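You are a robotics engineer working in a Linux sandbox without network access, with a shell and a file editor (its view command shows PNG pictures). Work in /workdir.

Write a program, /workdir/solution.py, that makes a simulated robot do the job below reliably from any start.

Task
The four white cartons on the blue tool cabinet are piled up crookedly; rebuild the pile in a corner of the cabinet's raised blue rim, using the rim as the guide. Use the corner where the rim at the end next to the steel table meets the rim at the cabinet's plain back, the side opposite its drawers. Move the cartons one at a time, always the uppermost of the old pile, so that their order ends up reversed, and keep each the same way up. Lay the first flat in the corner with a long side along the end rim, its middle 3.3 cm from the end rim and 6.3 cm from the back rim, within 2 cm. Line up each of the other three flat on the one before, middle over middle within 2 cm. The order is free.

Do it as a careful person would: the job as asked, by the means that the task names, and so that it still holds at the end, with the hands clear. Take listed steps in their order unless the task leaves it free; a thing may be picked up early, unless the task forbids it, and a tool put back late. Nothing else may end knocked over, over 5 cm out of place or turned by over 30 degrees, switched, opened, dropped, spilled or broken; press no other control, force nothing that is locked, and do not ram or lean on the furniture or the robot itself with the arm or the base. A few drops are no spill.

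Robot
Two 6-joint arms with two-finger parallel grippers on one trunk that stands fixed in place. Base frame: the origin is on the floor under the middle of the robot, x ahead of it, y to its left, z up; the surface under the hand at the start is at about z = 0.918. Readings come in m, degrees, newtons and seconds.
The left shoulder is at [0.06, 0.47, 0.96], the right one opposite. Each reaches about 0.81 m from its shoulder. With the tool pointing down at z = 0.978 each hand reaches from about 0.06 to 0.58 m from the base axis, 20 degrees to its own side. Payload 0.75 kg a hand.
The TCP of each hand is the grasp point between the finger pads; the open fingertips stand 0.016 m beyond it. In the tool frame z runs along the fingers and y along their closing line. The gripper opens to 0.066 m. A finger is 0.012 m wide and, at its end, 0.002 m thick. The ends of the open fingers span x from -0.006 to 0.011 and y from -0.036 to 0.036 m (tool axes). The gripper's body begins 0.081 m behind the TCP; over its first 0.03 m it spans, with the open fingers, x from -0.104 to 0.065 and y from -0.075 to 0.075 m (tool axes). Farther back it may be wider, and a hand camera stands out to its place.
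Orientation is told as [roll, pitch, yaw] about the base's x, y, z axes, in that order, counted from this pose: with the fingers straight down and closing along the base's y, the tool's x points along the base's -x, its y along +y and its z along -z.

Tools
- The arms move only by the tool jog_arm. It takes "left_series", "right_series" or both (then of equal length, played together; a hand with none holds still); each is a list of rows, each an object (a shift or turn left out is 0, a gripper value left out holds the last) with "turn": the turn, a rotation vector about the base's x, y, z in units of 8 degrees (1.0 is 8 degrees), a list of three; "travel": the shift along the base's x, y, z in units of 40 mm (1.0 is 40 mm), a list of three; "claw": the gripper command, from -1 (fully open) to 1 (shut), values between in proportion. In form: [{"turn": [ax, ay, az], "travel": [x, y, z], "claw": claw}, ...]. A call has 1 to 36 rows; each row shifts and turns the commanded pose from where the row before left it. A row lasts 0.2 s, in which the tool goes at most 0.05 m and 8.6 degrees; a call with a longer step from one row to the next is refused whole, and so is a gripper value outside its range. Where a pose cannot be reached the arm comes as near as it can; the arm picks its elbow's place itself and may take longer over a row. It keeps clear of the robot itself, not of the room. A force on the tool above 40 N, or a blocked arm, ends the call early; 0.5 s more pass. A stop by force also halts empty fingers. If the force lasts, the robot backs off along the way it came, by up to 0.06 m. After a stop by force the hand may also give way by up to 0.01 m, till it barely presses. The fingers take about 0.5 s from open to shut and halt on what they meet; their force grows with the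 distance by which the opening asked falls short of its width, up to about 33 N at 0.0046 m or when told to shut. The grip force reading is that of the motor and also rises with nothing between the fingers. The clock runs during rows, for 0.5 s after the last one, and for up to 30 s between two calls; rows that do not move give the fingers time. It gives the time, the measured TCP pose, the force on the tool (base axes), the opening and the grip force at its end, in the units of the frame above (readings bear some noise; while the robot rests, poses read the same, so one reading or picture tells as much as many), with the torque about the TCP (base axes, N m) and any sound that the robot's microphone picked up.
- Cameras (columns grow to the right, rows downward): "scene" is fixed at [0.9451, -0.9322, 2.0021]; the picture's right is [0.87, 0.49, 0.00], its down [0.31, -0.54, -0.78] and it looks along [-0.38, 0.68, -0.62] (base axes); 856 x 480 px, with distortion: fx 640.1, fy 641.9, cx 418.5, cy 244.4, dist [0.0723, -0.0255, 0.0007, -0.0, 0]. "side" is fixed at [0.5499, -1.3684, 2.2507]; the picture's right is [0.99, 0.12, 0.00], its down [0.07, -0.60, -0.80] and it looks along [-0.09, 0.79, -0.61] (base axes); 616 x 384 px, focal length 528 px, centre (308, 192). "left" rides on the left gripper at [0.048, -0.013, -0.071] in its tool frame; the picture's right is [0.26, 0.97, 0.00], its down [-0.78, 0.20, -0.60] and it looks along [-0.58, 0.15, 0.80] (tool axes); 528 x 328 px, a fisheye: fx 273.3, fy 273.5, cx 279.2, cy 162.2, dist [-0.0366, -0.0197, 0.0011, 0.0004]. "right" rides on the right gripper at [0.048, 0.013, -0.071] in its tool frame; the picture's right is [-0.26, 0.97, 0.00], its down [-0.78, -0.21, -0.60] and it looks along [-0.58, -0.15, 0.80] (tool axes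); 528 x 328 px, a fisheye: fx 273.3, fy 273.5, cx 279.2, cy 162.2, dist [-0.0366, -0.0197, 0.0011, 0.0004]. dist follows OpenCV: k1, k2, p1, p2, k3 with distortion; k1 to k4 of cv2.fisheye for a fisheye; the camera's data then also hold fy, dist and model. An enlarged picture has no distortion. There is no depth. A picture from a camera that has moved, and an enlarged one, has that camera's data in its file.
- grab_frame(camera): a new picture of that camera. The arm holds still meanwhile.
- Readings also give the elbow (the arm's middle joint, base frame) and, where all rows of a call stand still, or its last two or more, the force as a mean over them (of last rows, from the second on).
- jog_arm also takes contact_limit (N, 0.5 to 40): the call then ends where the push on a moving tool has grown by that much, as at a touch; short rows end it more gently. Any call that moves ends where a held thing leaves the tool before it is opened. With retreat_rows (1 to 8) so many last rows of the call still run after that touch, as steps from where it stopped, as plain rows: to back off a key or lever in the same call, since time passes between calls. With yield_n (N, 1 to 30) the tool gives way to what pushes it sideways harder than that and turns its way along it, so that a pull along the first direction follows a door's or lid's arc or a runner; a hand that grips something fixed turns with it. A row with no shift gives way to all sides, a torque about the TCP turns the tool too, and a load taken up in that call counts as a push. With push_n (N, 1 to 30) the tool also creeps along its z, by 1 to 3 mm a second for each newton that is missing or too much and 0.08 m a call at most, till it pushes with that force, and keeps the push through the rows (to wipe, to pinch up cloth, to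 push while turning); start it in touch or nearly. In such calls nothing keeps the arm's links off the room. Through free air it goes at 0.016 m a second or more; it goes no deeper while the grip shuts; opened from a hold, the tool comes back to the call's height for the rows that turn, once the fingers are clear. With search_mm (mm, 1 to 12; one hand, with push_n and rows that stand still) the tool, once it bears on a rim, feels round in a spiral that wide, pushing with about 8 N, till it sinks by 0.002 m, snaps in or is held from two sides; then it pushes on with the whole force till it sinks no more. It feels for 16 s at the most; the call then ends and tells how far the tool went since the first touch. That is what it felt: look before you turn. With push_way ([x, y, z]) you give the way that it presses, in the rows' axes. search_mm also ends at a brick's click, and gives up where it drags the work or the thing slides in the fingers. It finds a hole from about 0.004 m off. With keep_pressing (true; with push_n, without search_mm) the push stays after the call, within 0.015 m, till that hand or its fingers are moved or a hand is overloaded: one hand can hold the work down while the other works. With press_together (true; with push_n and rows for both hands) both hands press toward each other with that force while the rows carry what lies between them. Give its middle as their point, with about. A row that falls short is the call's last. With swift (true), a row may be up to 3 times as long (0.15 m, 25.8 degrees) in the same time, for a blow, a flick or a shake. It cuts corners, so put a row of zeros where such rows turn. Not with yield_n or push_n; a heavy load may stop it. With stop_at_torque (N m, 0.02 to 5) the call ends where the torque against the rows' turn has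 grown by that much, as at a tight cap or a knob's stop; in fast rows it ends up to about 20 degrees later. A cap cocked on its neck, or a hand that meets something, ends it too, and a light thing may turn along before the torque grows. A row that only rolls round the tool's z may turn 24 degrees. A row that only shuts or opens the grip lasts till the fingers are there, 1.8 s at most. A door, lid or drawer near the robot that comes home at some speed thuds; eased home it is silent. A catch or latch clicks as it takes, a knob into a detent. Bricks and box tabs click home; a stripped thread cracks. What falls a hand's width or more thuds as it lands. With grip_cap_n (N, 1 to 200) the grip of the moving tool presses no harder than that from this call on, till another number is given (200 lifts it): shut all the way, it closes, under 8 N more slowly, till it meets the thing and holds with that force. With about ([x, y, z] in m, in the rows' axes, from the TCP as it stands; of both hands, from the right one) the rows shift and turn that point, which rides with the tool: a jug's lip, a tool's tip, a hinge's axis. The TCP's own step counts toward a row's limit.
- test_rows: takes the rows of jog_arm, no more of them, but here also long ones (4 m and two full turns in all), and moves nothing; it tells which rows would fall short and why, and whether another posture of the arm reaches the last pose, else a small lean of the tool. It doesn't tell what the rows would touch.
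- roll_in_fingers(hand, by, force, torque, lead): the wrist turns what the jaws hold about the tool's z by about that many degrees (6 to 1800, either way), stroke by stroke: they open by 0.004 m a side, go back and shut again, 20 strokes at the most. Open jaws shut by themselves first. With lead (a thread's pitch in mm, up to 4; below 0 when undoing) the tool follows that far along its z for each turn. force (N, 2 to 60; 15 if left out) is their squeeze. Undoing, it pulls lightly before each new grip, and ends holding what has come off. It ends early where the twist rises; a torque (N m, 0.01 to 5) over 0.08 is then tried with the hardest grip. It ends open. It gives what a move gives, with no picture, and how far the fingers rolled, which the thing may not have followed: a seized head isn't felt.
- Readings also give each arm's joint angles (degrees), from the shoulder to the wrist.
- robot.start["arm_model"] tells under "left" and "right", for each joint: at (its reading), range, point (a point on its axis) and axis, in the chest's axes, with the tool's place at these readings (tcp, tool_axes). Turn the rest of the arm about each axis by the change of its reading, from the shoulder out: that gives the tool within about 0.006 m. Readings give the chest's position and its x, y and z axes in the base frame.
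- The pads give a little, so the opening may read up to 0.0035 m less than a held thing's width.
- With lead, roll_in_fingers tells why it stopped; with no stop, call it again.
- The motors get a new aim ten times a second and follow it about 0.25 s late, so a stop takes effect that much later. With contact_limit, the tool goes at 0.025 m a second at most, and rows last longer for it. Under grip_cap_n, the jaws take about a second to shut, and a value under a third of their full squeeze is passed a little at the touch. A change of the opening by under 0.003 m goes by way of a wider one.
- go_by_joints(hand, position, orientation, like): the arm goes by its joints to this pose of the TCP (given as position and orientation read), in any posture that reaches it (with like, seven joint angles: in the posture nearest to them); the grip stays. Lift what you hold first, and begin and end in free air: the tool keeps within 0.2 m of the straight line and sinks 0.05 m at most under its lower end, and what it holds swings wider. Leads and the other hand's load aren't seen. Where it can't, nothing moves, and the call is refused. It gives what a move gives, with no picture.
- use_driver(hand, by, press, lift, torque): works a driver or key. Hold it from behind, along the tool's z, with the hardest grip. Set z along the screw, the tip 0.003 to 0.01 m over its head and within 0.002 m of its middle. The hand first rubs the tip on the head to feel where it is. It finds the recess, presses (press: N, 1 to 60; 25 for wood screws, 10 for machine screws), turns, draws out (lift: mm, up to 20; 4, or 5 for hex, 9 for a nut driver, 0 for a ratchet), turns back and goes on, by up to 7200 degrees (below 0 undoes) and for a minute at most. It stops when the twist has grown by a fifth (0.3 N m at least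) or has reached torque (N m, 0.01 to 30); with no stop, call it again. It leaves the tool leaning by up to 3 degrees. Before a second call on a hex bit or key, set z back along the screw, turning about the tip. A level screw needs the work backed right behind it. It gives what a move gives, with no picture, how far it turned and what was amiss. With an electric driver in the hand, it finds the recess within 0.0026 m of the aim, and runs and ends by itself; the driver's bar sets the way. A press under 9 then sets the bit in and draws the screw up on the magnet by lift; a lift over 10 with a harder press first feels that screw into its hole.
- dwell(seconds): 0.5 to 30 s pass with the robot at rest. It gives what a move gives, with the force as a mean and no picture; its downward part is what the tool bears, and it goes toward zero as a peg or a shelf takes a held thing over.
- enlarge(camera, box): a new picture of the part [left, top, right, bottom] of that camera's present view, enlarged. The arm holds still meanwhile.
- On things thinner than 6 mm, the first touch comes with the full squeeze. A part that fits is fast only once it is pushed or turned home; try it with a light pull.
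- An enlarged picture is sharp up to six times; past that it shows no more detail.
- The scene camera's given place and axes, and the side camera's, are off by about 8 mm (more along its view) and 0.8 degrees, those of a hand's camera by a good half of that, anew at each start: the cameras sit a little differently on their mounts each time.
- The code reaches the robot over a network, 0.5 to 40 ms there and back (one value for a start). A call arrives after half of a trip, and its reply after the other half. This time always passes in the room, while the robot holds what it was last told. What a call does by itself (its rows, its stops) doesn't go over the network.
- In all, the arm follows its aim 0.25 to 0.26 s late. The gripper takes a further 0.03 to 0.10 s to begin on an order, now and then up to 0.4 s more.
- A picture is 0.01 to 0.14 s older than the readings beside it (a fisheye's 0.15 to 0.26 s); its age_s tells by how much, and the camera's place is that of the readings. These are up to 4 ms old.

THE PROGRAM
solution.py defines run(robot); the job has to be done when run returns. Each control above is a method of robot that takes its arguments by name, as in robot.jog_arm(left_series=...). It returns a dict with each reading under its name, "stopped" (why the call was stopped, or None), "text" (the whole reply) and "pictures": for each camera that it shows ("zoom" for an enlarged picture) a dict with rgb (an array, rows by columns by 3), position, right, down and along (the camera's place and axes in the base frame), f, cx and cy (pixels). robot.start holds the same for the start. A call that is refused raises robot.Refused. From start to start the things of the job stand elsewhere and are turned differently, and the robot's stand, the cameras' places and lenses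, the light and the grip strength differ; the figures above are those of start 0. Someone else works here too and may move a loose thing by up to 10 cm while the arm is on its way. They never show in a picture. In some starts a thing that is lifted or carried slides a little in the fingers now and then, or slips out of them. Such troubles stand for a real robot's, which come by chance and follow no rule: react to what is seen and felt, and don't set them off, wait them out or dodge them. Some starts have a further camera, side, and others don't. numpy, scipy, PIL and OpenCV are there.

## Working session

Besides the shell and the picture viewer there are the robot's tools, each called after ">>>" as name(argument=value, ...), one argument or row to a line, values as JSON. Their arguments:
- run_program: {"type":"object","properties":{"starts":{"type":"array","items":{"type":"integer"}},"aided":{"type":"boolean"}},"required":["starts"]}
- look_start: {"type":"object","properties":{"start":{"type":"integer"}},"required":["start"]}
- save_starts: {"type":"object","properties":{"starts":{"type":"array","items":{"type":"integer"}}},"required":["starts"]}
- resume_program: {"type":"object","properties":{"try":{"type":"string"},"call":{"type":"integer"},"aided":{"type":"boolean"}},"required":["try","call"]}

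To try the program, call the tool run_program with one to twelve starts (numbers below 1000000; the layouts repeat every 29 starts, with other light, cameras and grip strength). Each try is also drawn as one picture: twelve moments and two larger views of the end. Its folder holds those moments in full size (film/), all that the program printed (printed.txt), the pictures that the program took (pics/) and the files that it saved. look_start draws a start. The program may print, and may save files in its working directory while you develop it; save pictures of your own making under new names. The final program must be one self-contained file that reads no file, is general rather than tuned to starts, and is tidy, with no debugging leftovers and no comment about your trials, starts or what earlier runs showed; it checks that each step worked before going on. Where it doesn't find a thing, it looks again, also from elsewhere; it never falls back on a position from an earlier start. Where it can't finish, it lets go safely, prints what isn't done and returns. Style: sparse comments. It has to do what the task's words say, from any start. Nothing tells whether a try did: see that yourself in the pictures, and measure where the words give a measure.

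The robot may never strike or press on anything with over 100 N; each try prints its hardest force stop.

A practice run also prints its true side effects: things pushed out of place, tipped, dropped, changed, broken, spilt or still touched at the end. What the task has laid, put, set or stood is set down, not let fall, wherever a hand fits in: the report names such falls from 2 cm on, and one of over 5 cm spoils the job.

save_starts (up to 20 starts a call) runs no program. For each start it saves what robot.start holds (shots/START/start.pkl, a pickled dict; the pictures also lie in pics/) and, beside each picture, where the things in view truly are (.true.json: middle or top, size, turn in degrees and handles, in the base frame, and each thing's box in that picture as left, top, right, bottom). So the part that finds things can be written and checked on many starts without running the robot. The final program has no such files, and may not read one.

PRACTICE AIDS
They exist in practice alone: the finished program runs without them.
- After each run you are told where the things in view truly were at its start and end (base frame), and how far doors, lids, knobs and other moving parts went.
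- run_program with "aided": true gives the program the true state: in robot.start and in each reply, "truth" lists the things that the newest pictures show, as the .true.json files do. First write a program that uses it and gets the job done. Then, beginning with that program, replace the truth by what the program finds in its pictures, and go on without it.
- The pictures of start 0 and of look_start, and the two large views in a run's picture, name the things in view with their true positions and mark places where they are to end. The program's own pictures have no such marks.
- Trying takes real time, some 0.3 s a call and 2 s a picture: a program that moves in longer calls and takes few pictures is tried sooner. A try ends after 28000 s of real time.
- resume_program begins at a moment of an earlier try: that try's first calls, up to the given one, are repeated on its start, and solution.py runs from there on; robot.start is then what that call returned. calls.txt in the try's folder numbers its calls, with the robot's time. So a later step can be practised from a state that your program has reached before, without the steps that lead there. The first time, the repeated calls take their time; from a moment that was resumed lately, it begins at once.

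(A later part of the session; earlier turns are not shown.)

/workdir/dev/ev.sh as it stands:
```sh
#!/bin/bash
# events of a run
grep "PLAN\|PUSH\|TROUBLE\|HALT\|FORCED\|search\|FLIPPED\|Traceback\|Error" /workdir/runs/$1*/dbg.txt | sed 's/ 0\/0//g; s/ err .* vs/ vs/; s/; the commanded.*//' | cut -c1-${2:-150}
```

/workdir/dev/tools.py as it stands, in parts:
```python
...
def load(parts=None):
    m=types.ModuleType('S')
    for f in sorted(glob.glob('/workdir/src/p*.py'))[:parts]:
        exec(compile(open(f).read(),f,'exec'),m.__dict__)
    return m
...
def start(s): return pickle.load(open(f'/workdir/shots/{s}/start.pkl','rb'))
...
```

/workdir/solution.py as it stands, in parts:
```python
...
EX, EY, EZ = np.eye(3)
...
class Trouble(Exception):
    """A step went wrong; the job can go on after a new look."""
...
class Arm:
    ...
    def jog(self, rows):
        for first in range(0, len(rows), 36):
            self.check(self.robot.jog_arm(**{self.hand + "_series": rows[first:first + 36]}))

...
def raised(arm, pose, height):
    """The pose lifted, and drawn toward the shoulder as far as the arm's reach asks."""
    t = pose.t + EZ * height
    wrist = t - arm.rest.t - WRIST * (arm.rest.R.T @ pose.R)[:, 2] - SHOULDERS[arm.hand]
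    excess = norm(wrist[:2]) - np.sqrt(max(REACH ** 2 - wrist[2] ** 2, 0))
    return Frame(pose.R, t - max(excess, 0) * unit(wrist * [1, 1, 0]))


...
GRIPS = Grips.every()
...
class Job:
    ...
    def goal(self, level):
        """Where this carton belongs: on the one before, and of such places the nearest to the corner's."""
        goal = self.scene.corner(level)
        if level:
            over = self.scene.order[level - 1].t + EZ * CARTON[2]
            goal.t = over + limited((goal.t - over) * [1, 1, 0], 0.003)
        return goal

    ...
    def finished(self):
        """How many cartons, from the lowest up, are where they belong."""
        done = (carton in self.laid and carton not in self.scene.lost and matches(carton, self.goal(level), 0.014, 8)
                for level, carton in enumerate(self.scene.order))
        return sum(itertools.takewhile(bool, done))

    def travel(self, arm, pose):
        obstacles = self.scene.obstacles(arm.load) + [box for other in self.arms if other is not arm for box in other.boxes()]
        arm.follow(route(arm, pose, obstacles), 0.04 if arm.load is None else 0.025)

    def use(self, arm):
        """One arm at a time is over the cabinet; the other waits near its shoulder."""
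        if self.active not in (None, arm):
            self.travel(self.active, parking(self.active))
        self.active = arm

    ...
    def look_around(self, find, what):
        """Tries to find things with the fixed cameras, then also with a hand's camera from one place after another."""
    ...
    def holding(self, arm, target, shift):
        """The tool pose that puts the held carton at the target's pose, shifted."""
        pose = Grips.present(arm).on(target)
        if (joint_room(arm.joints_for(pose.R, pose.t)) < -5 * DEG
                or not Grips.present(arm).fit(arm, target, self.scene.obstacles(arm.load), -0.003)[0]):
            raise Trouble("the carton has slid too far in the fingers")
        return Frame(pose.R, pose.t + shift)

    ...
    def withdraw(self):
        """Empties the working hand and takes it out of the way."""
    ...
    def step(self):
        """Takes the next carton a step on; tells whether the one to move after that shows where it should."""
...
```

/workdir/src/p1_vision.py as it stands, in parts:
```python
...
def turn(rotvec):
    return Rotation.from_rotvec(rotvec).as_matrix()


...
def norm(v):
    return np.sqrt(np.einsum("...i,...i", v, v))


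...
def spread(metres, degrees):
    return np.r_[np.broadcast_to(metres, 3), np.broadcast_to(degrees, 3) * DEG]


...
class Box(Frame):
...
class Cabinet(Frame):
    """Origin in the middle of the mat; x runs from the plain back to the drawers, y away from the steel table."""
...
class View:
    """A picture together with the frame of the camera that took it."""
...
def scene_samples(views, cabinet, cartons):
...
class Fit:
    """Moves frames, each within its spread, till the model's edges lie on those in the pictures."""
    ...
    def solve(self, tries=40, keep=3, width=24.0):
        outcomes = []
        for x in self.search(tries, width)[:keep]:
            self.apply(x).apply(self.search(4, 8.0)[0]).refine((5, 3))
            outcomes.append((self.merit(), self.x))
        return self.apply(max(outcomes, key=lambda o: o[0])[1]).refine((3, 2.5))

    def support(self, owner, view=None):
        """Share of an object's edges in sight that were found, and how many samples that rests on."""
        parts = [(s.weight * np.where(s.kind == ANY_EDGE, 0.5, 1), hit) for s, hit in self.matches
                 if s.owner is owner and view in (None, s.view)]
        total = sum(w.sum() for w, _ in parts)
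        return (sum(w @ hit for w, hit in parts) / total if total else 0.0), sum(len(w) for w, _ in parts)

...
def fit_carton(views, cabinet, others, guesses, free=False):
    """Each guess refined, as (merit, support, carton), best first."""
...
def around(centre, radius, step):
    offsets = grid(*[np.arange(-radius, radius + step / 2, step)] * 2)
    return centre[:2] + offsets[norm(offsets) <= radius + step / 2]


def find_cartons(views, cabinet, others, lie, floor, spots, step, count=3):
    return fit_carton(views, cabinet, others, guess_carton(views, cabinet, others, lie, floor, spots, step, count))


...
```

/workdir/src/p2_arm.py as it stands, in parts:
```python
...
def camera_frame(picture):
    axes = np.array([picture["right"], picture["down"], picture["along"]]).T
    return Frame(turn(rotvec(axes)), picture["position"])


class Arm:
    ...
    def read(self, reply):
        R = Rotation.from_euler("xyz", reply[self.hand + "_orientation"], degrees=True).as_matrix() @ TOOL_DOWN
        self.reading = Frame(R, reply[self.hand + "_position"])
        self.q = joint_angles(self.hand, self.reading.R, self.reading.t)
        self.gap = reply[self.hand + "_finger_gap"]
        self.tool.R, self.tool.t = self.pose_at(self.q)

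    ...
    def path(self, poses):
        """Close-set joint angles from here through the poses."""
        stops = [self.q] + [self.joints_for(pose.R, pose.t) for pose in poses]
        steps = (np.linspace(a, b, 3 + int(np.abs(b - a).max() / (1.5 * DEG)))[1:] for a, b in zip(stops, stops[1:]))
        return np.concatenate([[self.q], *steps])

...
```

View /workdir/view/s.png

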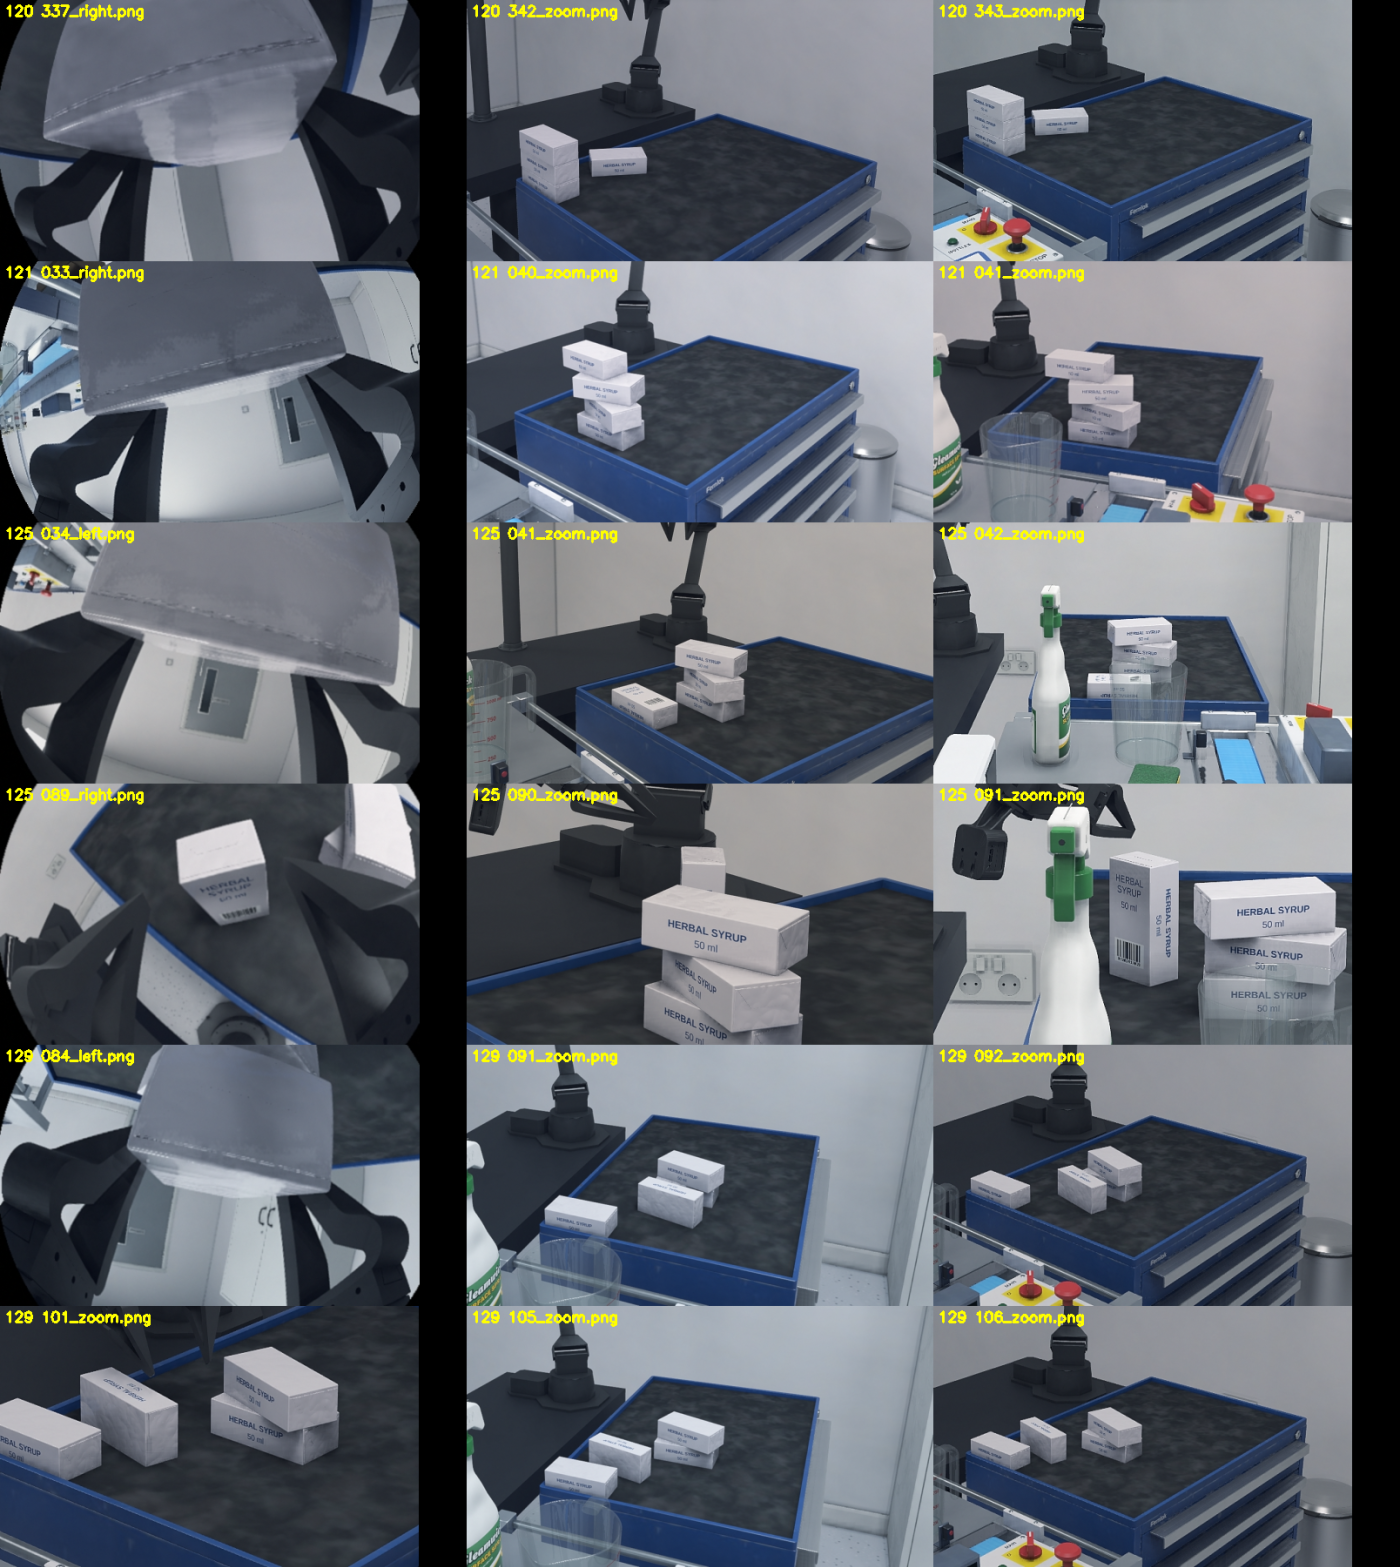

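```bash
cd /workdir; cat runs/015_start118/pics/041_zoom.json | head -c 700; echo; cat > dev/t_land2.py <<'E'
import sys; from tools import *
S=load()
from PIL import Image
def pic(run,n):
    f=glob.glob(f'runs/{run}/pics/{n:03d}_*.png')[0]; j=json.load(open(f[:-4]+'.json')); j=j.get('camera',j) if isinstance(j.get('camera'),dict) else j
    j['rgb']=np.array(Image.open(f).convert('RGB')); return j
for run,ns,cab,known in (('015_start118',(41,42),(.6,.23),[(.493,.09,.91,-90),(.499,.09,.95,-108),(.488,.095,.99,-74)]),
   ('015_start118',(59,60),(.6,.23),[(.493,.09,.91,-90),(.499,.09,.95,-108),(.488,.095,.99,-74)]),
   ('015_start118',(283,284),(.6,.23),[(.44,-.069,.91,-91),(.443,-.068,.95,-91),(.442,-.07,.99,-90)]),
   ('015_start125',(41,42),(.55,.23),[(.54,.059,.91,-90),(.546,.059,.95,-108),(.535,.064,.99,-74)])):
    vs=[S.View(p,S.camera_frame(p)) for p in (pic(run,n) for n in ns)]
    C=S.Cabinet(*cab,0); K=[S.Box(S.CARTON,S.turn(S.EZ*np.radians(k[3]+90)),k[:3]) for k in known]
    f=S.Fit(lambda:S.scene_samples(vs,C,K),{v.camera:S.spread(.008,.6) for v in vs}).solve(100,3,40.)
    o=S.find_cartons(vs,C,K,S.UPRIGHT,.89,S.around(C.t,.4,.01),.01,3)
    o=S.fit_carton(vs,C,K,[x[2] for x in o],True)[0]
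    g=np.array(cab)+[-.16,-.299]
    print(run,ns,'%.2f'%f.support(C)[0],fmt(o[2].t,'%.3f'),'%.2f'%o[1],'to goal %.3f'%np.linalg.norm(o[2].t[:2]-g))
E
./py dev/t_land2.py
```

```text
{"position": [0.9219, -0.9039, 1.412], "right": [0.8697, 0.4936, 0.0], "down": [0.1404, -0.2473, -0.9587], "along": [-0.4732, 0.8338, -0.2844], "f": 1049.5, "cx": 201.9, "cy": 98.4, "age_s": 0.036}
015_start118 (41, 42) 0.93 0.431 0.025 0.914 0.95 to goal 0.094
015_start118 (59, 60) 0.97 0.477 -0.022 0.909 0.97 to goal 0.059
015_start118 (283, 284) 0.99 0.468 0.022 0.909 0.99 to goal 0.096
015_start125 (41, 42) 0.85 0.494 -0.068 0.909 0.95 to goal 0.104
```

```bash
cd /workdir; cat > dev/t_land3.py <<'E'
from tools import *
import os
for d in sorted(glob.glob('runs/01[0-4]*')):
    if not os.path.exists(d+'/rec.pkl'): continue
    log=pickle.load(open(d+'/rec.pkl','rb'))['log']
    txt=open(d+'/dbg.txt').read().splitlines()
    ev=[(int(l[1:4]),'F' if 'FORCED' in l else 'S') for l in txt if 'FORCED' in l or ('!!' in l and 'held thing' in l)]
    def th(r):
        T=r.get('truth'); return (T['things'] if isinstance(T,dict) else T) or []
    cab=[x['top'] for _,_,r in log for x in th(r) if x['name']=='tool cabinet top']
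    if not cab or not ev: continue
    g=np.array(cab[0][:2])+[-.16,-.299]; out=[]; last=-9
    for n,k in ev:
        if n-last<3: continue
        last=n
        before=[x['centre'] for _,_,r in log[max(0,n-25):n] for x in th(r) if 'carton' in x['name']]
        after=[x['centre'] for _,_,r in log[n+1:n+9] for x in th(r) if 'carton' in x['name']]
        new=[a for a in after if min(np.linalg.norm(np.array(a)-b) for b in before)>0.012]
        if new: out.append('%s%d:%.0fmm z%.2f'%(k,n,1000*min(np.linalg.norm(np.array(a[:2])-g) for a in new),new[0][2]))
    print(d[5:],'DONE' if 'Done' in open(d+'/printed.txt').read() else 'not',out)
E
./py dev/t_land3.py
```

```text
010_start26 not []
010_start4 not []
010_start6 not []
011_start2 not ['S93:80mm z0.92']
011_start24 DONE []
011_start26 DONE ['S69:210mm z0.95']
011_start6 DONE ['S133:139mm z0.92']
012_start30 DONE ['F139:232mm z0.91']
012_start31 DONE ['F25:51mm z0.91', 'F91:75mm z0.92', 'F214:95mm z0.91']
012_start34 DONE ['F61:3mm z0.95', 'F117:138mm z0.95']
012_start38 DONE ['F46:21mm z0.91', 'F111:134mm z0.92', 'F246:178mm z0.91']
012_start40 DONE ['F60:124mm z0.94']
012_start42 DONE ['F100:142mm z0.91', 'F159:233mm z0.91']
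012_start45 DONE ['F25:17mm z0.91', 'F87:91mm z0.92', 'F185:113mm z0.92']
012_start49 DONE ['F24:23mm z0.92', 'F125:126mm z0.97']
012_start50 DONE ['F87:100mm z0.92', 'F179:146mm z0.91', 'F238:148mm z0.91']
012_start53 DONE ['F24:110mm z0.91', 'F89:106mm z0.92', 'F183:83mm z0.91', 'F257:234mm z0.91']
013_start68 DONE ['S209:152mm z0.91']
013_start80 DONE ['S142:203mm z0.91']
013_start81 DONE ['S27:103mm z0.91']
```

```bash
cd /workdir; ./build 2
```

```text
1817 solution.py
```

>>> run_program(
  starts=[118,147,176,125],
  aided=true,
)

```text
start 118: the program ran to its end; ended at 264 s after 217 calls; force stops 0; side effects: none; picture: runs/020_start118/film.png
truly, at the start (base frame, m): white carton middle [0.498, 0.09, 1.03], turned -95.0 degrees; tool cabinet top top [0.6, 0.23, 0.89], turned 90.0 degrees; white carton middle [0.488, 0.095, 0.99], turned -74.0 degrees; white carton middle [0.499, 0.09, 0.95], turned -108.0 degrees; white carton middle [0.493, 0.09, 0.91], turned -90.0 degrees; spray cleaner trigger middle [0.44, -0.457, 1.143], turned to -0.0 degrees (shut 0.0, open 20.0); spray cleaner middle [0.44, -0.42, 1.053], turned 90.0 degrees; ink pad middle [0.435, -0.65, 0.926], turned 90.0 degrees; drain jug middle [0.59, -0.41, 0.99], turned 90.0 degrees; sponge middle [0.595, -0.575, 0.934]; rubber stamp middle [0.44, -0.78, 0.957], turned 90.0 degrees
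truly, at the end (base frame, m): white carton middle [0.443, -0.07, 0.91], turned -90.0 degrees; tool cabinet top top [0.6, 0.23, 0.89], turned 90.0 degrees; white carton middle [0.443, -0.068, 0.95], turned -91.0 degrees; white carton middle [0.441, -0.068, 0.99], turned -90.0 degrees; white carton middle [0.441, -0.069, 1.03], turned -89.0 degrees; spray cleaner trigger middle [0.44, -0.457, 1.143], turned to -0.0 degrees (shut 0.0, open 20.0); spray cleaner middle [0.44, -0.42, 1.053], turned 90.0 degrees
truly, parts that move: spray cleaner trigger turns from 0 (shut) to 20 (open) degrees: -0 at the start, -0 to -0 on the way, -0 at the end; top tool cabinet drawer slides from 0 (shut) to 375 (open) mm: 0 at the start, 0 to 0 on the way, 0 at the end; second tool cabinet drawer slides from 0 (shut) to 375 (open) mm: 0 at the start, 0 to 0 on the way, 0 at the end; third tool cabinet drawer slides from 0 (shut) to 375 (open) mm: 0 at the start, 0 to 0 on the way, 0 at the end; fourth tool cabinet drawer slides from 0 (shut) to 375 (open) mm: 0 at the start, 0 to 0 on the way, 0 at the end
Done: the four cartons are piled in the corner.

start 147: the program ran to its end; ended at 315 s after 238 calls; force stops 0; side effects: none; picture: runs/020_start147/film.png
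truly, at the start (base frame, m): white carton middle [0.498, 0.09, 1.03], turned -95.0 degrees; tool cabinet top top [0.6, 0.23, 0.89], turned 90.0 degrees; white carton middle [0.488, 0.095, 0.99], turned -74.0 degrees; white carton middle [0.499, 0.09, 0.95], turned -108.0 degrees; white carton middle [0.493, 0.09, 0.91], turned -90.0 degrees; spray cleaner trigger middle [0.44, -0.457, 1.143], turned to -0.0 degrees (shut 0.0, open 20.0); spray cleaner middle [0.44, -0.42, 1.053], turned 90.0 degrees; ink pad middle [0.435, -0.65, 0.926], turned 90.0 degrees; drain jug middle [0.59, -0.41, 0.99], turned 90.0 degrees; sponge middle [0.595, -0.575, 0.934]; rubber stamp middle [0.44, -0.78, 0.957], turned 90.0 degrees
truly, at the end (base frame, m): white carton middle [0.441, -0.068, 0.91], turned -91.0 degrees; tool cabinet top top [0.6, 0.23, 0.89], turned 90.0 degrees; white carton middle [0.442, -0.068, 0.95], turned -91.0 degrees; white carton middle [0.441, -0.069, 0.99], turned -89.0 degrees; white carton middle [0.441, -0.068, 1.03], turned -89.0 degrees; spray cleaner trigger middle [0.44, -0.457, 1.143], turned to -0.0 degrees (shut 0.0, open 20.0); spray cleaner middle [0.44, -0.42, 1.053], turned 90.0 degrees
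truly, parts that move: spray cleaner trigger turns from 0 (shut) to 20 (open) degrees: -0 at the start, -0 to -0 on the way, -0 at the end; top tool cabinet drawer slides from 0 (shut) to 375 (open) mm: 0 at the start, 0 to 0 on the way, 0 at the end; second tool cabinet drawer slides from 0 (shut) to 375 (open) mm: 0 at the start, 0 to 0 on the way, 0 at the end; third tool cabinet drawer slides from 0 (shut) to 375 (open) mm: 0 at the start, 0 to 0 on the way, 0 at the end; fourth tool cabinet drawer slides from 0 (shut) to 375 (open) mm: 0 at the start, 0 to 0 on the way, 0 at the end
Looking again, since the left arm was stopped in row 11 (left hand): the held thing left the tool; the commanded pose is now the measured one.
Done: the four cartons are piled in the corner.

start 176: the program ran to its end; ended at 256 s after 215 calls; force stops 0; side effects: none; picture: runs/020_start176/film.png
truly, at the start (base frame, m): white carton middle [0.498, 0.09, 1.03], turned -95.0 degrees; tool cabinet top top [0.6, 0.23, 0.89], turned 90.0 degrees; white carton middle [0.488, 0.095, 0.99], turned -74.0 degrees; white carton middle [0.499, 0.09, 0.95], turned -108.0 degrees; white carton middle [0.493, 0.09, 0.91], turned -90.0 degrees; spray cleaner trigger middle [0.44, -0.457, 1.143], turned to -0.0 degrees (shut 0.0, open 20.0); spray cleaner middle [0.44, -0.42, 1.053], turned 90.0 degrees; ink pad middle [0.435, -0.65, 0.926], turned 90.0 degrees; drain jug middle [0.59, -0.41, 0.99], turned 90.0 degrees; sponge middle [0.595, -0.575, 0.934]; rubber stamp middle [0.44, -0.78, 0.957], turned 90.0 degrees
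truly, at the end (base frame, m): white carton middle [0.441, -0.067, 0.91], turned -90.0 degrees; tool cabinet top top [0.6, 0.23, 0.89], turned 90.0 degrees; white carton middle [0.443, -0.066, 0.95], turned -90.0 degrees; white carton middle [0.444, -0.069, 0.99], turned -91.0 degrees; white carton middle [0.442, -0.07, 1.03], turned -90.0 degrees; spray cleaner trigger middle [0.44, -0.457, 1.143], turned to -0.0 degrees (shut 0.0, open 20.0); spray cleaner middle [0.44, -0.42, 1.053], turned 90.0 degrees
truly, parts that move: spray cleaner trigger turns from 0 (shut) to 20 (open) degrees: -0 at the start, -0 to -0 on the way, -0 at the end; top tool cabinet drawer slides from 0 (shut) to 375 (open) mm: 0 at the start, 0 to 0 on the way, 0 at the end; second tool cabinet drawer slides from 0 (shut) to 375 (open) mm: 0 at the start, 0 to 0 on the way, 0 at the end; third tool cabinet drawer slides from 0 (shut) to 375 (open) mm: 0 at the start, 0 to 0 on the way, 0 at the end
Done: the four cartons are piled in the corner.

start 125: the program ran to its end; ended at 269 s after 221 calls; force stops 0; side effects: none; picture: runs/020_start125/film.png
truly, at the start (base frame, m): white carton middle [0.545, 0.059, 1.03], turned -95.0 degrees; tool cabinet top top [0.55, 0.23, 0.89], turned 90.0 degrees; white carton middle [0.535, 0.064, 0.99], turned -74.0 degrees; white carton middle [0.546, 0.059, 0.95], turned -108.0 degrees; white carton middle [0.54, 0.059, 0.91], turned -90.0 degrees; spray cleaner trigger middle [0.39, -0.457, 1.143], turned to -0.0 degrees (shut 0.0, open 20.0); spray cleaner middle [0.39, -0.42, 1.053], turned 90.0 degrees; drain jug middle [0.54, -0.41, 0.99], turned 90.0 degrees; ink pad middle [0.385, -0.65, 0.926],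 turned 90.0 degrees; sponge middle [0.545, -0.575, 0.934]; rubber stamp middle [0.39, -0.78, 0.957], turned 90.0 degrees; batch record pad middle [0.535, -0.73, 0.921], turned 90.0 degrees
truly, at the end (base frame, m): white carton middle [0.39, -0.07, 0.91], turned -89.0 degrees; tool cabinet top top [0.55, 0.23, 0.89], turned 90.0 degrees; white carton middle [0.389, -0.068, 0.95], turned -90.0 degrees; white carton middle [0.391, -0.069, 0.99], turned -89.0 degrees; white carton middle [0.391, -0.071, 1.03], turned -89.0 degrees; spray cleaner trigger middle [0.39, -0.457, 1.143], turned to -0.0 degrees (shut 0.0, open 20.0); spray cleaner middle [0.39, -0.42, 1.053], turned 90.0 degrees
truly, parts that move: spray cleaner trigger turns from 0 (shut) to 20 (open) degrees: -0 at the start, -0 to -0 on the way, -0 at the end; top tool cabinet drawer slides from 0 (shut) to 375 (open) mm: 0 at the start, 0 to 0 on the way, 0 at the end; second tool cabinet drawer slides from 0 (shut) to 375 (open) mm: 0 at the start, 0 to 0 on the way, 0 at the end; third tool cabinet drawer slides from 0 (shut) to 375 (open) mm: 0 at the start, 0 to 0 on the way, 0 at the end
Done: the four cartons are piled in the corner.
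```

```bash
cd /workdir; ./build 2; cat > dev/exp1.py <<'E'
_work=Job.work
def _expwork(s):
    x=_R[0].start['pictures']['scene']['position']
    v=int(abs(x[0])*1e4+abs(x[1])*1e4)%2
    print('variant','AB'[v])
    if v==0:
        GRIPS.cost=GRIPS.cost+20*(np.abs(GRIPS.pad[:,0])<0.035)
        _aw=globals()['plan_move']
        globals()['plan_move']=lambda sc,c,g,d:_aw(sc,c,g,d+30)
        return _work(s)
    _work(s)
    sc=s.scene; lab=sc.label; sc.label=None
    for k in range(2):
        c=sc.order[3]; c.R=c.R@turn(EX*np.pi); s.moves[c]=0
        sure=True
        for _ in range(8):
            try:
                while not sure or s.finished()<4:
                    if sure: sure=s.step()
                    else:
                        s.withdraw(); s.look_around(sc.search,'a carton'); sure=True
                break
            except Trouble as t:
                print('T',t); sure=False
        s.use(None)
Job.work=_expwork
E
cat dev/exp1.py >> solution.py; python3 - <<'E'
import pickle
for s in (2,5,7,9,11,13,0,1,6,31):
    x=pickle.load(open(f'/workdir/shots/{s}/start.pkl','rb'))['pictures']['scene']['position']; print(s,int(abs(x[0])*1e4+abs(x[1])*1e4)%2,end=' | ')
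E
```

```text
1817 solution.py
2 0 | 5 1 | 7 1 | 9 0 | 11 1 | 13 1 | 0 1 | 1 0 | 6 0 | 31 1 | 
```

>>> run_program(
  starts=[2,9,31,7],
  aided=true,
)

```text
start 2: the program ran to its end; ended at 232 s after 195 calls; force stops 0; side effects: none; picture: runs/021_start2/film.png
truly, at the start (base frame, m): white carton middle [0.498, 0.09, 1.03], turned -95.0 degrees; tool cabinet top top [0.6, 0.23, 0.89], turned 90.0 degrees; white carton middle [0.488, 0.095, 0.99], turned -74.0 degrees; white carton middle [0.499, 0.09, 0.95], turned -108.0 degrees; white carton middle [0.493, 0.09, 0.91], turned -90.0 degrees; spray cleaner trigger middle [0.44, -0.457, 1.143], turned to -0.0 degrees (shut 0.0, open 20.0); spray cleaner middle [0.44, -0.42, 1.053], turned 90.0 degrees; ink pad middle [0.435, -0.65, 0.926], turned 90.0 degrees; drain jug middle [0.59, -0.41, 0.99], turned 90.0 degrees; sponge middle [0.595, -0.575, 0.934]; rubber stamp middle [0.44, -0.78, 0.957], turned 90.0 degrees
truly, at the end (base frame, m): white carton middle [0.44, -0.07, 0.91], turned -90.0 degrees; tool cabinet top top [0.6, 0.23, 0.89], turned 90.0 degrees; white carton middle [0.441, -0.069, 0.95], turned -91.0 degrees; white carton middle [0.442, -0.068, 0.99], turned -91.0 degrees; white carton middle [0.44, -0.067, 1.03], turned -91.0 degrees; spray cleaner trigger middle [0.44, -0.457, 1.143], turned to -0.0 degrees (shut 0.0, open 20.0); spray cleaner middle [0.44, -0.42, 1.053], turned 90.0 degrees
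truly, parts that move: spray cleaner trigger turns from 0 (shut) to 20 (open) degrees: -0 at the start, -0 to -0 on the way, -0 at the end; top tool cabinet drawer slides from 0 (shut) to 375 (open) mm: 0 at the start, 0 to 0 on the way, 0 at the end; second tool cabinet drawer slides from 0 (shut) to 375 (open) mm: 0 at the start, 0 to 0 on the way, 0 at the end; third tool cabinet drawer slides from 0 (shut) to 375 (open) mm: 0 at the start, 0 to 0 on the way, 0 at the end
variant A
Looking again, since a carton is not where it was.
Done: the four cartons are piled in the corner.

start 9: the program ran to its end; ended at 215 s after 180 calls; force stops 0; side effects: none; picture: runs/021_start9/film.png
truly, at the start (base frame, m): white carton middle [0.545, 0.059, 1.03], turned -95.0 degrees; tool cabinet top top [0.55, 0.23, 0.89], turned 90.0 degrees; white carton middle [0.535, 0.064, 0.99], turned -74.0 degrees; white carton middle [0.546, 0.059, 0.95], turned -108.0 degrees; white carton middle [0.54, 0.059, 0.91], turned -90.0 degrees; spray cleaner trigger middle [0.39, -0.457, 1.143], turned to -0.0 degrees (shut 0.0, open 20.0); spray cleaner middle [0.39, -0.42, 1.053], turned 90.0 degrees; drain jug middle [0.54, -0.41, 0.99], turned 90.0 degrees; ink pad middle [0.385, -0.65, 0.926], turned 90.0 degrees; sponge middle [0.545, -0.575, 0.934]; rubber stamp middle [0.39, -0.78, 0.957], turned 90.0 degrees; batch record pad middle [0.535, -0.73, 0.921], turned 90.0 degrees
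truly, at the end (base frame, m): white carton middle [0.392, -0.071, 0.91], turned -90.0 degrees; tool cabinet top top [0.55, 0.23, 0.89], turned 90.0 degrees; white carton middle [0.393, -0.067, 0.95], turned -90.0 degrees; white carton middle [0.393, -0.069, 0.99], turned -90.0 degrees; white carton middle [0.393, -0.068, 1.03], turned -90.0 degrees; spray cleaner trigger middle [0.39, -0.457, 1.143], turned to -0.0 degrees (shut 0.0, open 20.0); spray cleaner middle [0.39, -0.42, 1.053], turned 90.0 degrees
truly, parts that move: spray cleaner trigger turns from 0 (shut) to 20 (open) degrees: -0 at the start, -0 to -0 on the way, -0 at the end; top tool cabinet drawer slides from 0 (shut) to 375 (open) mm: 0 at the start, 0 to 0 on the way, 0 at the end; second tool cabinet drawer slides from 0 (shut) to 375 (open) mm: 0 at the start, 0 to 0 on the way, 0 at the end; third tool cabinet drawer slides from 0 (shut) to 375 (open) mm: 0 at the start, 0 to 0 on the way, 0 at the end; fourth tool cabinet drawer slides from 0 (shut) to 375 (open) mm: 0 at the start, 0 to 0 on the way, 0 at the end
variant A
Done: the four cartons are piled in the corner.

start 31: the program ran to its end; ended at 484 s after 376 calls; force stops 0; side effects: none; picture: runs/021_start31/film.png
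truly, at the start (base frame, m): white carton middle [0.498, 0.09, 1.03], turned -95.0 degrees; tool cabinet top top [0.6, 0.23, 0.89], turned 90.0 degrees; white carton middle [0.488, 0.095, 0.99], turned -74.0 degrees; white carton middle [0.499, 0.09, 0.95], turned -108.0 degrees; white carton middle [0.493, 0.09, 0.91], turned -90.0 degrees; spray cleaner trigger middle [0.44, -0.457, 1.143], turned to -0.0 degrees (shut 0.0, open 20.0); spray cleaner middle [0.44, -0.42, 1.053], turned 90.0 degrees; ink pad middle [0.435, -0.65, 0.926], turned 90.0 degrees; drain jug middle [0.59, -0.41, 0.99], turned 90.0 degrees; sponge middle [0.595, -0.575, 0.934]; rubber stamp middle [0.44, -0.78, 0.957], turned 90.0 degrees
truly, at the end (base frame, m): white carton middle [0.441, -0.069, 0.91], turned -91.0 degrees; tool cabinet top top [0.6, 0.23, 0.89], turned 90.0 degrees; white carton middle [0.444, -0.067, 0.95], turned -91.0 degrees; white carton middle [0.442, -0.067, 0.99], turned -90.0 degrees; white carton middle [0.442, -0.069, 1.03], turned -90.0 degrees; spray cleaner trigger middle [0.44, -0.457, 1.143], turned to -0.0 degrees (shut 0.0, open 20.0); spray cleaner middle [0.44, -0.42, 1.053], turned 90.0 degrees
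truly, parts that move: spray cleaner trigger turns from 0 (shut) to 20 (open) degrees: -0 at the start, -0 to -0 on the way, -0 at the end; top tool cabinet drawer slides from 0 (shut) to 375 (open) mm: 0 at the start, 0 to 0 on the way, 0 at the end; second tool cabinet drawer slides from 0 (shut) to 375 (open) mm: 0 at the start, 0 to 0 on the way, 0 at the end; third tool cabinet drawer slides from 0 (shut) to 375 (open) mm: 0 at the start, 0 to 0 on the way, 0 at the end; fourth tool cabinet drawer slides from 0 (shut) to 375 (open) mm: 0 at the start, 0 to 0 on the way, 0 at the end
variant B
Done: the four cartons are piled in the corner.

start 7: the program ran to its end; ended at 635 s after 404 calls; force stops 0; side effects: none; picture: runs/021_start7/film.png
truly, at the start (base frame, m): white carton middle [0.599, 0.19, 1.03], turned -95.0 degrees; tool cabinet top top [0.5, 0.33, 0.89], turned 90.0 degrees; white carton middle [0.589, 0.195, 0.99], turned -74.0 degrees; white carton middle [0.6, 0.19, 0.95], turned -108.0 degrees; white carton middle [0.594, 0.19, 0.91], turned -90.0 degrees; spray cleaner trigger middle [0.34, -0.357, 1.143], turned to -0.0 degrees (shut 0.0, open 20.0); spray cleaner middle [0.34, -0.32, 1.053], turned 90.0 degrees; ink pad middle [0.335, -0.55, 0.926], turned 90.0 degrees; sponge middle [0.495, -0.475, 0.934]; drain jug middle [0.49, -0.31, 0.99], turned 90.0 degrees; rubber stamp middle [0.34, -0.68, 0.957], turned 90.0 degrees; batch record pad middle [0.485, -0.63, 0.921], turned 90.0 degrees; stop gate middle [0.572, -0.706, 0.981], turned to 0.0 degrees (shut 0.0, open 90.0); inspection lamp switch middle [0.45, -0.812, 0.951], turned to 0.0 degrees (shut 0.0, open 90.0)
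truly, at the end (base frame, m): white carton middle [0.342, 0.028, 0.91], turned -90.0 degrees; tool cabinet top top [0.5, 0.33, 0.89], turned 90.0 degrees; white carton middle [0.343, 0.031, 0.95], turned -89.0 degrees; white carton middle [0.344, 0.031, 0.99], turned -89.0 degrees; white carton middle [0.342, 0.031, 1.03], turned -90.0 degrees; spray cleaner trigger middle [0.34, -0.357, 1.143], turned to -0.0 degrees (shut 0.0, open 20.0); spray cleaner middle [0.34, -0.32, 1.053], turned 90.0 degrees; ink pad middle [0.335, -0.55, 0.926], turned 90.0 degrees; drain jug middle [0.49, -0.31, 0.99], turned 90.0 degrees; rubber stamp middle [0.34, -0.68, 0.957], turned 90.0 degrees; sponge middle [0.495, -0.475, 0.934]
truly, parts that move: spray cleaner trigger turns from 0 (shut) to 20 (open) degrees: -0 at the start, -0 to -0 on the way, -0 at the end; stop gate turns from 0 (shut) to 90 (open) degrees: 0 at the start, 0 to 0 on the way, 0 at the end; inspection lamp switch turns from 0 (shut) to 90 (open) degrees: 0 at the start, 0 to 0 on the way, 0 at the end; top tool cabinet drawer slides from 0 (shut) to 375 (open) mm: 0 at the start, 0 to 0 on the way, 0 at the end; second tool cabinet drawer slides from 0 (shut) to 375 (open) mm: 0 at the start, 0 to 0 on the way, 0 at the end; third tool cabinet drawer slides from 0 (shut) to 375 (open) mm: 0 at the start, 0 to 0 on the way, 0 at the end; fourth tool cabinet drawer slides from 0 (shut) to 375 (open) mm: 0 at the start, 0 to 0 on the way, 0 at the end
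variant B
Looking again, since the left arm was stopped in row 10 (left hand): the held thing left the tool; the commanded pose is now the measured one.
Looking again, since the left arm was stopped in row 8 (left hand): the held thing left the tool; the commanded pose is now the measured one.
T the left arm was stopped in row 12 (left hand): the held thing left the tool; the commanded pose is now the measured one
Done: the four cartons are piled in the corner.
```

```bash
cd /workdir; ./build; sed -i "s/runs\/01\[0-4\]\*/runs\/02*/" dev/t_land3.py; ./py dev/t_land3.py; dev/ev.sh 020_start147 120; dev/ev.sh 021_start7 120; dev/ev.sh 021_start2 120;  grep -B2 "TROUBLE" runs/021_start2/dbg.txt | cut -c1-200
```

```text
1696 solution.py
020_start147 DONE ['S110:81mm z0.91']
021_start7 DONE ['S30:262mm z1.03']
[  6   6.0] PLAN 0.6s #0 left grip 45/10/-5/15 from 0.491 0.089 1.030 176 U to 0.436 -0.069 0.910 -180 U direct
[  9  18.3] PLAN 0.7s #0 left grip 45/10/-5/15 from 0.491 0.089 1.030 176 U to 0.436 -0.069 0.910 -180 U direct
[ 51  64.2] PLAN 0.8s #1 left grip 50/10/-5/21 from 0.481 0.095 0.990 17 U to 0.436 -0.069 0.950 0 U direct
[ 91 106.8] PLAN 0.6s #2 left grip 55/10/-5/21 from 0.492 0.090 0.950 162 U to 0.436 -0.069 0.990 -180 U direct
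[110 134.0] TROUBLE the left arm was stopped in row 11 (left hand): the held thing left the tool
[117 142.9] search 27.5s   vs truth 0.1 0.2 0.0 yaw 0.2 tilt 0.0/0
[117 142.9] PLAN 0.1s #2 right grip 40/40/0/21 from 0.435 0.011 0.910 175 U to 0.436 -0.069 0.990 -180 U direct
[120 174.9] PLAN 0.1s #2 right grip 40/40/0/21 from 0.435 0.011 0.910 175 U to 0.436 -0.069 0.990 -180 U direct
[160 215.7] PLAN 1.7s #3 left grip 25/0/0/21 from 0.485 0.091 0.910 1 U to 0.457 0.094 0.910 30 U RELAY
[195 261.3] PLAN 0.1s #3 right grip 40/0/0/21 from 0.458 0.091 0.910 31 U to 0.436 -0.069 1.030 0 U direct
[238 314.5] search 1.3s   vs truth 0.6 -0.4 -0.0 yaw 0.5 tilt 0.0/0
[  6   5.7] PLAN 0.1s #0 left grip 35/0/0/15 from 0.593 0.183 1.030 -5 U to 0.337 0.026 0.910 0 U direct
[  9  18.4] PLAN 0.1s #0 left grip 40/0/0/15 from 0.593 0.183 1.030 -5 U to 0.337 0.026 0.910 0 U direct
[ 30  44.6] TROUBLE the left arm was stopped in row 10 (left hand): the held thing left the tool
[ 37  52.4] search 36.2s   vs truth -0.7 1.0 0.0 yaw -0.5 tilt 0.0/0
[ 37  52.4] PLAN 0.1s #0 left grip 35/0/0/15 from 0.559 0.159 1.029 -5 U to 0.337 0.026 0.910 0 U direct
[ 79 133.0] PLAN 0.1s #1 left grip 35/0/0/21 from 0.584 0.188 0.990 16 U to 0.337 0.026 0.950 0 U direct
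[118 176.5] PLAN 0.1s #2 left grip 25/0/0/21 from 0.595 0.183 0.950 161 U to 0.337 0.026 0.990 -180 U direct
[134 199.7] TROUBLE the left arm was stopped in row 8 (left hand): the held thing left the tool
[141 208.6] search 33.4s   vs truth -1.1 1.7 0.0 yaw 0.3 tilt 0.0/0
[141 208.6] PLAN 0.1s #2 left grip 25/0/0/21 from 0.591 0.186 0.949 160 U to 0.337 0.026 0.990 -180 U direct
[180 285.4] PLAN 0.1s #3 left grip 25/0/0/21 from 0.588 0.183 0.910 1 U to 0.337 0.026 1.030 0 U direct
[221 336.6] search 1.2s   vs truth 1.2 -0.9 -0.0 yaw 0.1 tilt 0.0/0
[221 336.6] PLAN 1.6s #3 left grip 45/20/0/21 from 0.339 0.024 1.030 0 D to 0.359 0.156 0.951 -80 E RELAY
[255 384.0] PLAN 0.0s #3 left grip -35/20/0/41 from 0.358 0.155 0.951 -180 E to 0.337 0.026 1.030 0 U direct
[277 422.4] TROUBLE the left arm was stopped in row 12 (left hand): the held thing left the tool
[284 431.4] search 32.9s   vs truth -1.2 0.8 -0.6 yaw -75.8 tilt 1.2/90
[284 431.4] PLAN 0.0s #3 left grip -40/30/0/31 from 0.346 0.152 0.950 135 E~1 to 0.337 0.026 1.030 0 U direct
[326 521.9] search 1.5s   vs truth 2.0 -1.9 -0.0 yaw -0.5 tilt 0.0/180
[326 521.9] PLAN 2.2s #3 left grip 55/20/0/21 from 0.340 0.025 1.030 1 D to 0.359 0.156 0.951 -80 E RELAY
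[360 570.8] PLAN 0.0s #3 left grip -45/20/0/41 from 0.359 0.155 0.951 164 E to 0.337 0.026 1.030 0 U direct
[404 634.8] search 1.3s   vs truth 1.6 -1.6 -0.0 yaw -0.4 tilt 0.0/0
[  6   6.1] PLAN 0.0s #0 left grip 45/40/0/15 from 0.497 0.103 1.030 -5 U to 0.439 -0.054 0.910 -0 U direct
[  9  18.3] PLAN 0.0s #0 left grip 45/40/0/15 from 0.497 0.103 1.030 -5 U to 0.439 -0.054 0.910 -0 U direct
[ 52  65.7] PLAN 0.1s #1 left grip 45/40/-5/21 from 0.487 0.108 0.990 16 U to 0.439 -0.054 0.950 -0 U direct
[ 93 109.1] PLAN 0.0s #2 left grip 50/40/-5/21 from 0.499 0.103 0.950 161 U to 0.439 -0.054 0.990 180 U direct
[134 153.2] PLAN 0.0s #3 left grip 60/40/-5/21 from 0.492 0.104 0.910 -0 U to 0.439 -0.054 1.030 -0 U direct
[148 172.5] TROUBLE a carton is not where it was
[152 179.3] search 1.7s   vs truth 0.1 -0.1 0.0 yaw 0.5 tilt 0.0/0
[152 179.3] PLAN 0.0s #3 left grip 55/40/-5/21 from 0.491 0.104 0.910 0 U to 0.439 -0.054 1.030 -0 U direct
[195 232.0] search 1.2s   vs truth 1.3 -0.6 -0.0 yaw -0.7 tilt 0.0/0
[145 169.4]    centred 0.3 mm in 0
[146 171.5]    follow left by 9 -0 -15 miss -1.3 0.6 -0.5 rot 0.1 0.2 0.0 bend 94 n 1
[148 172.5] TROUBLE a carton is not where it was
```

```bash
cd /workdir; ./build 2; cat > dev/exp2.py <<'E'
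_place=Job.place; _pick=Job.pick; _ST={}
def _var():
    x=_R[0].start['pictures']['scene']['position']
    v=int(abs(x[0])*1e4+abs(x[1])*1e4)%6
    return (0.015,0.035,0.06)[v%3],(0.03,0.08)[v//3]
def _expplace(s,arm,target,level=None):
    if level==0 and not _ST:
        _ST['x']=1; off,lift=_var(); print('variant',off,lift)
        s.travel(arm,raised(arm,s.holding(arm,target,np.array([.6*off,.8*off,0])),0.08))
        arm.jog([{'claw':-1.0}]*4+[{'claw':1.0}]*4)
        raise Trouble('forced')
    r=_place(s,arm,target,level)
    globals()['LIFT']=0.03
    return r
def _exppick(s,arm,grip,c):
    if _ST.get('x')==1:
        _ST['x']=2; globals()['LIFT']=_var()[1]; print('repick from %.3f'%norm(c.t-s.goal(0).t))
    return _pick(s,arm,grip,c)
Job.place=_expplace; Job.pick=_exppick
E
cat dev/exp2.py >> solution.py; python3 - <<'E'
import pickle
for s in range(40):
    x=pickle.load(open(f'/workdir/shots/{s}/start.pkl','rb'))['pictures']['scene']['position']; print(s,int(abs(x[0])*1e4+abs(x[1])*1e4)%6,end=' | ')
E
```

```text
1817 solution.py
0 5 | 1 2 | 2 4 | 3 5 | 4 1 | 5 3 | 6 0 | 7 3 | 8 0 | 9 2 | 10 1 | 11 1 | 12 3 | 13 5 | 14 3 | 15 0 | 16 4 | 17 0 | 18 0 | 19 2 | 20 1 | 21 0 | 22 4 | 23 1 | 24 4 | 25 2 | 26 5 | 27 0 | 28 5 | 29 5 | 30 3 | 31 5 | 32 2 | 33 2 | 34 3 | 35 0 | 36 2 | 37 0 | 38 4 | 39 2 | 
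```

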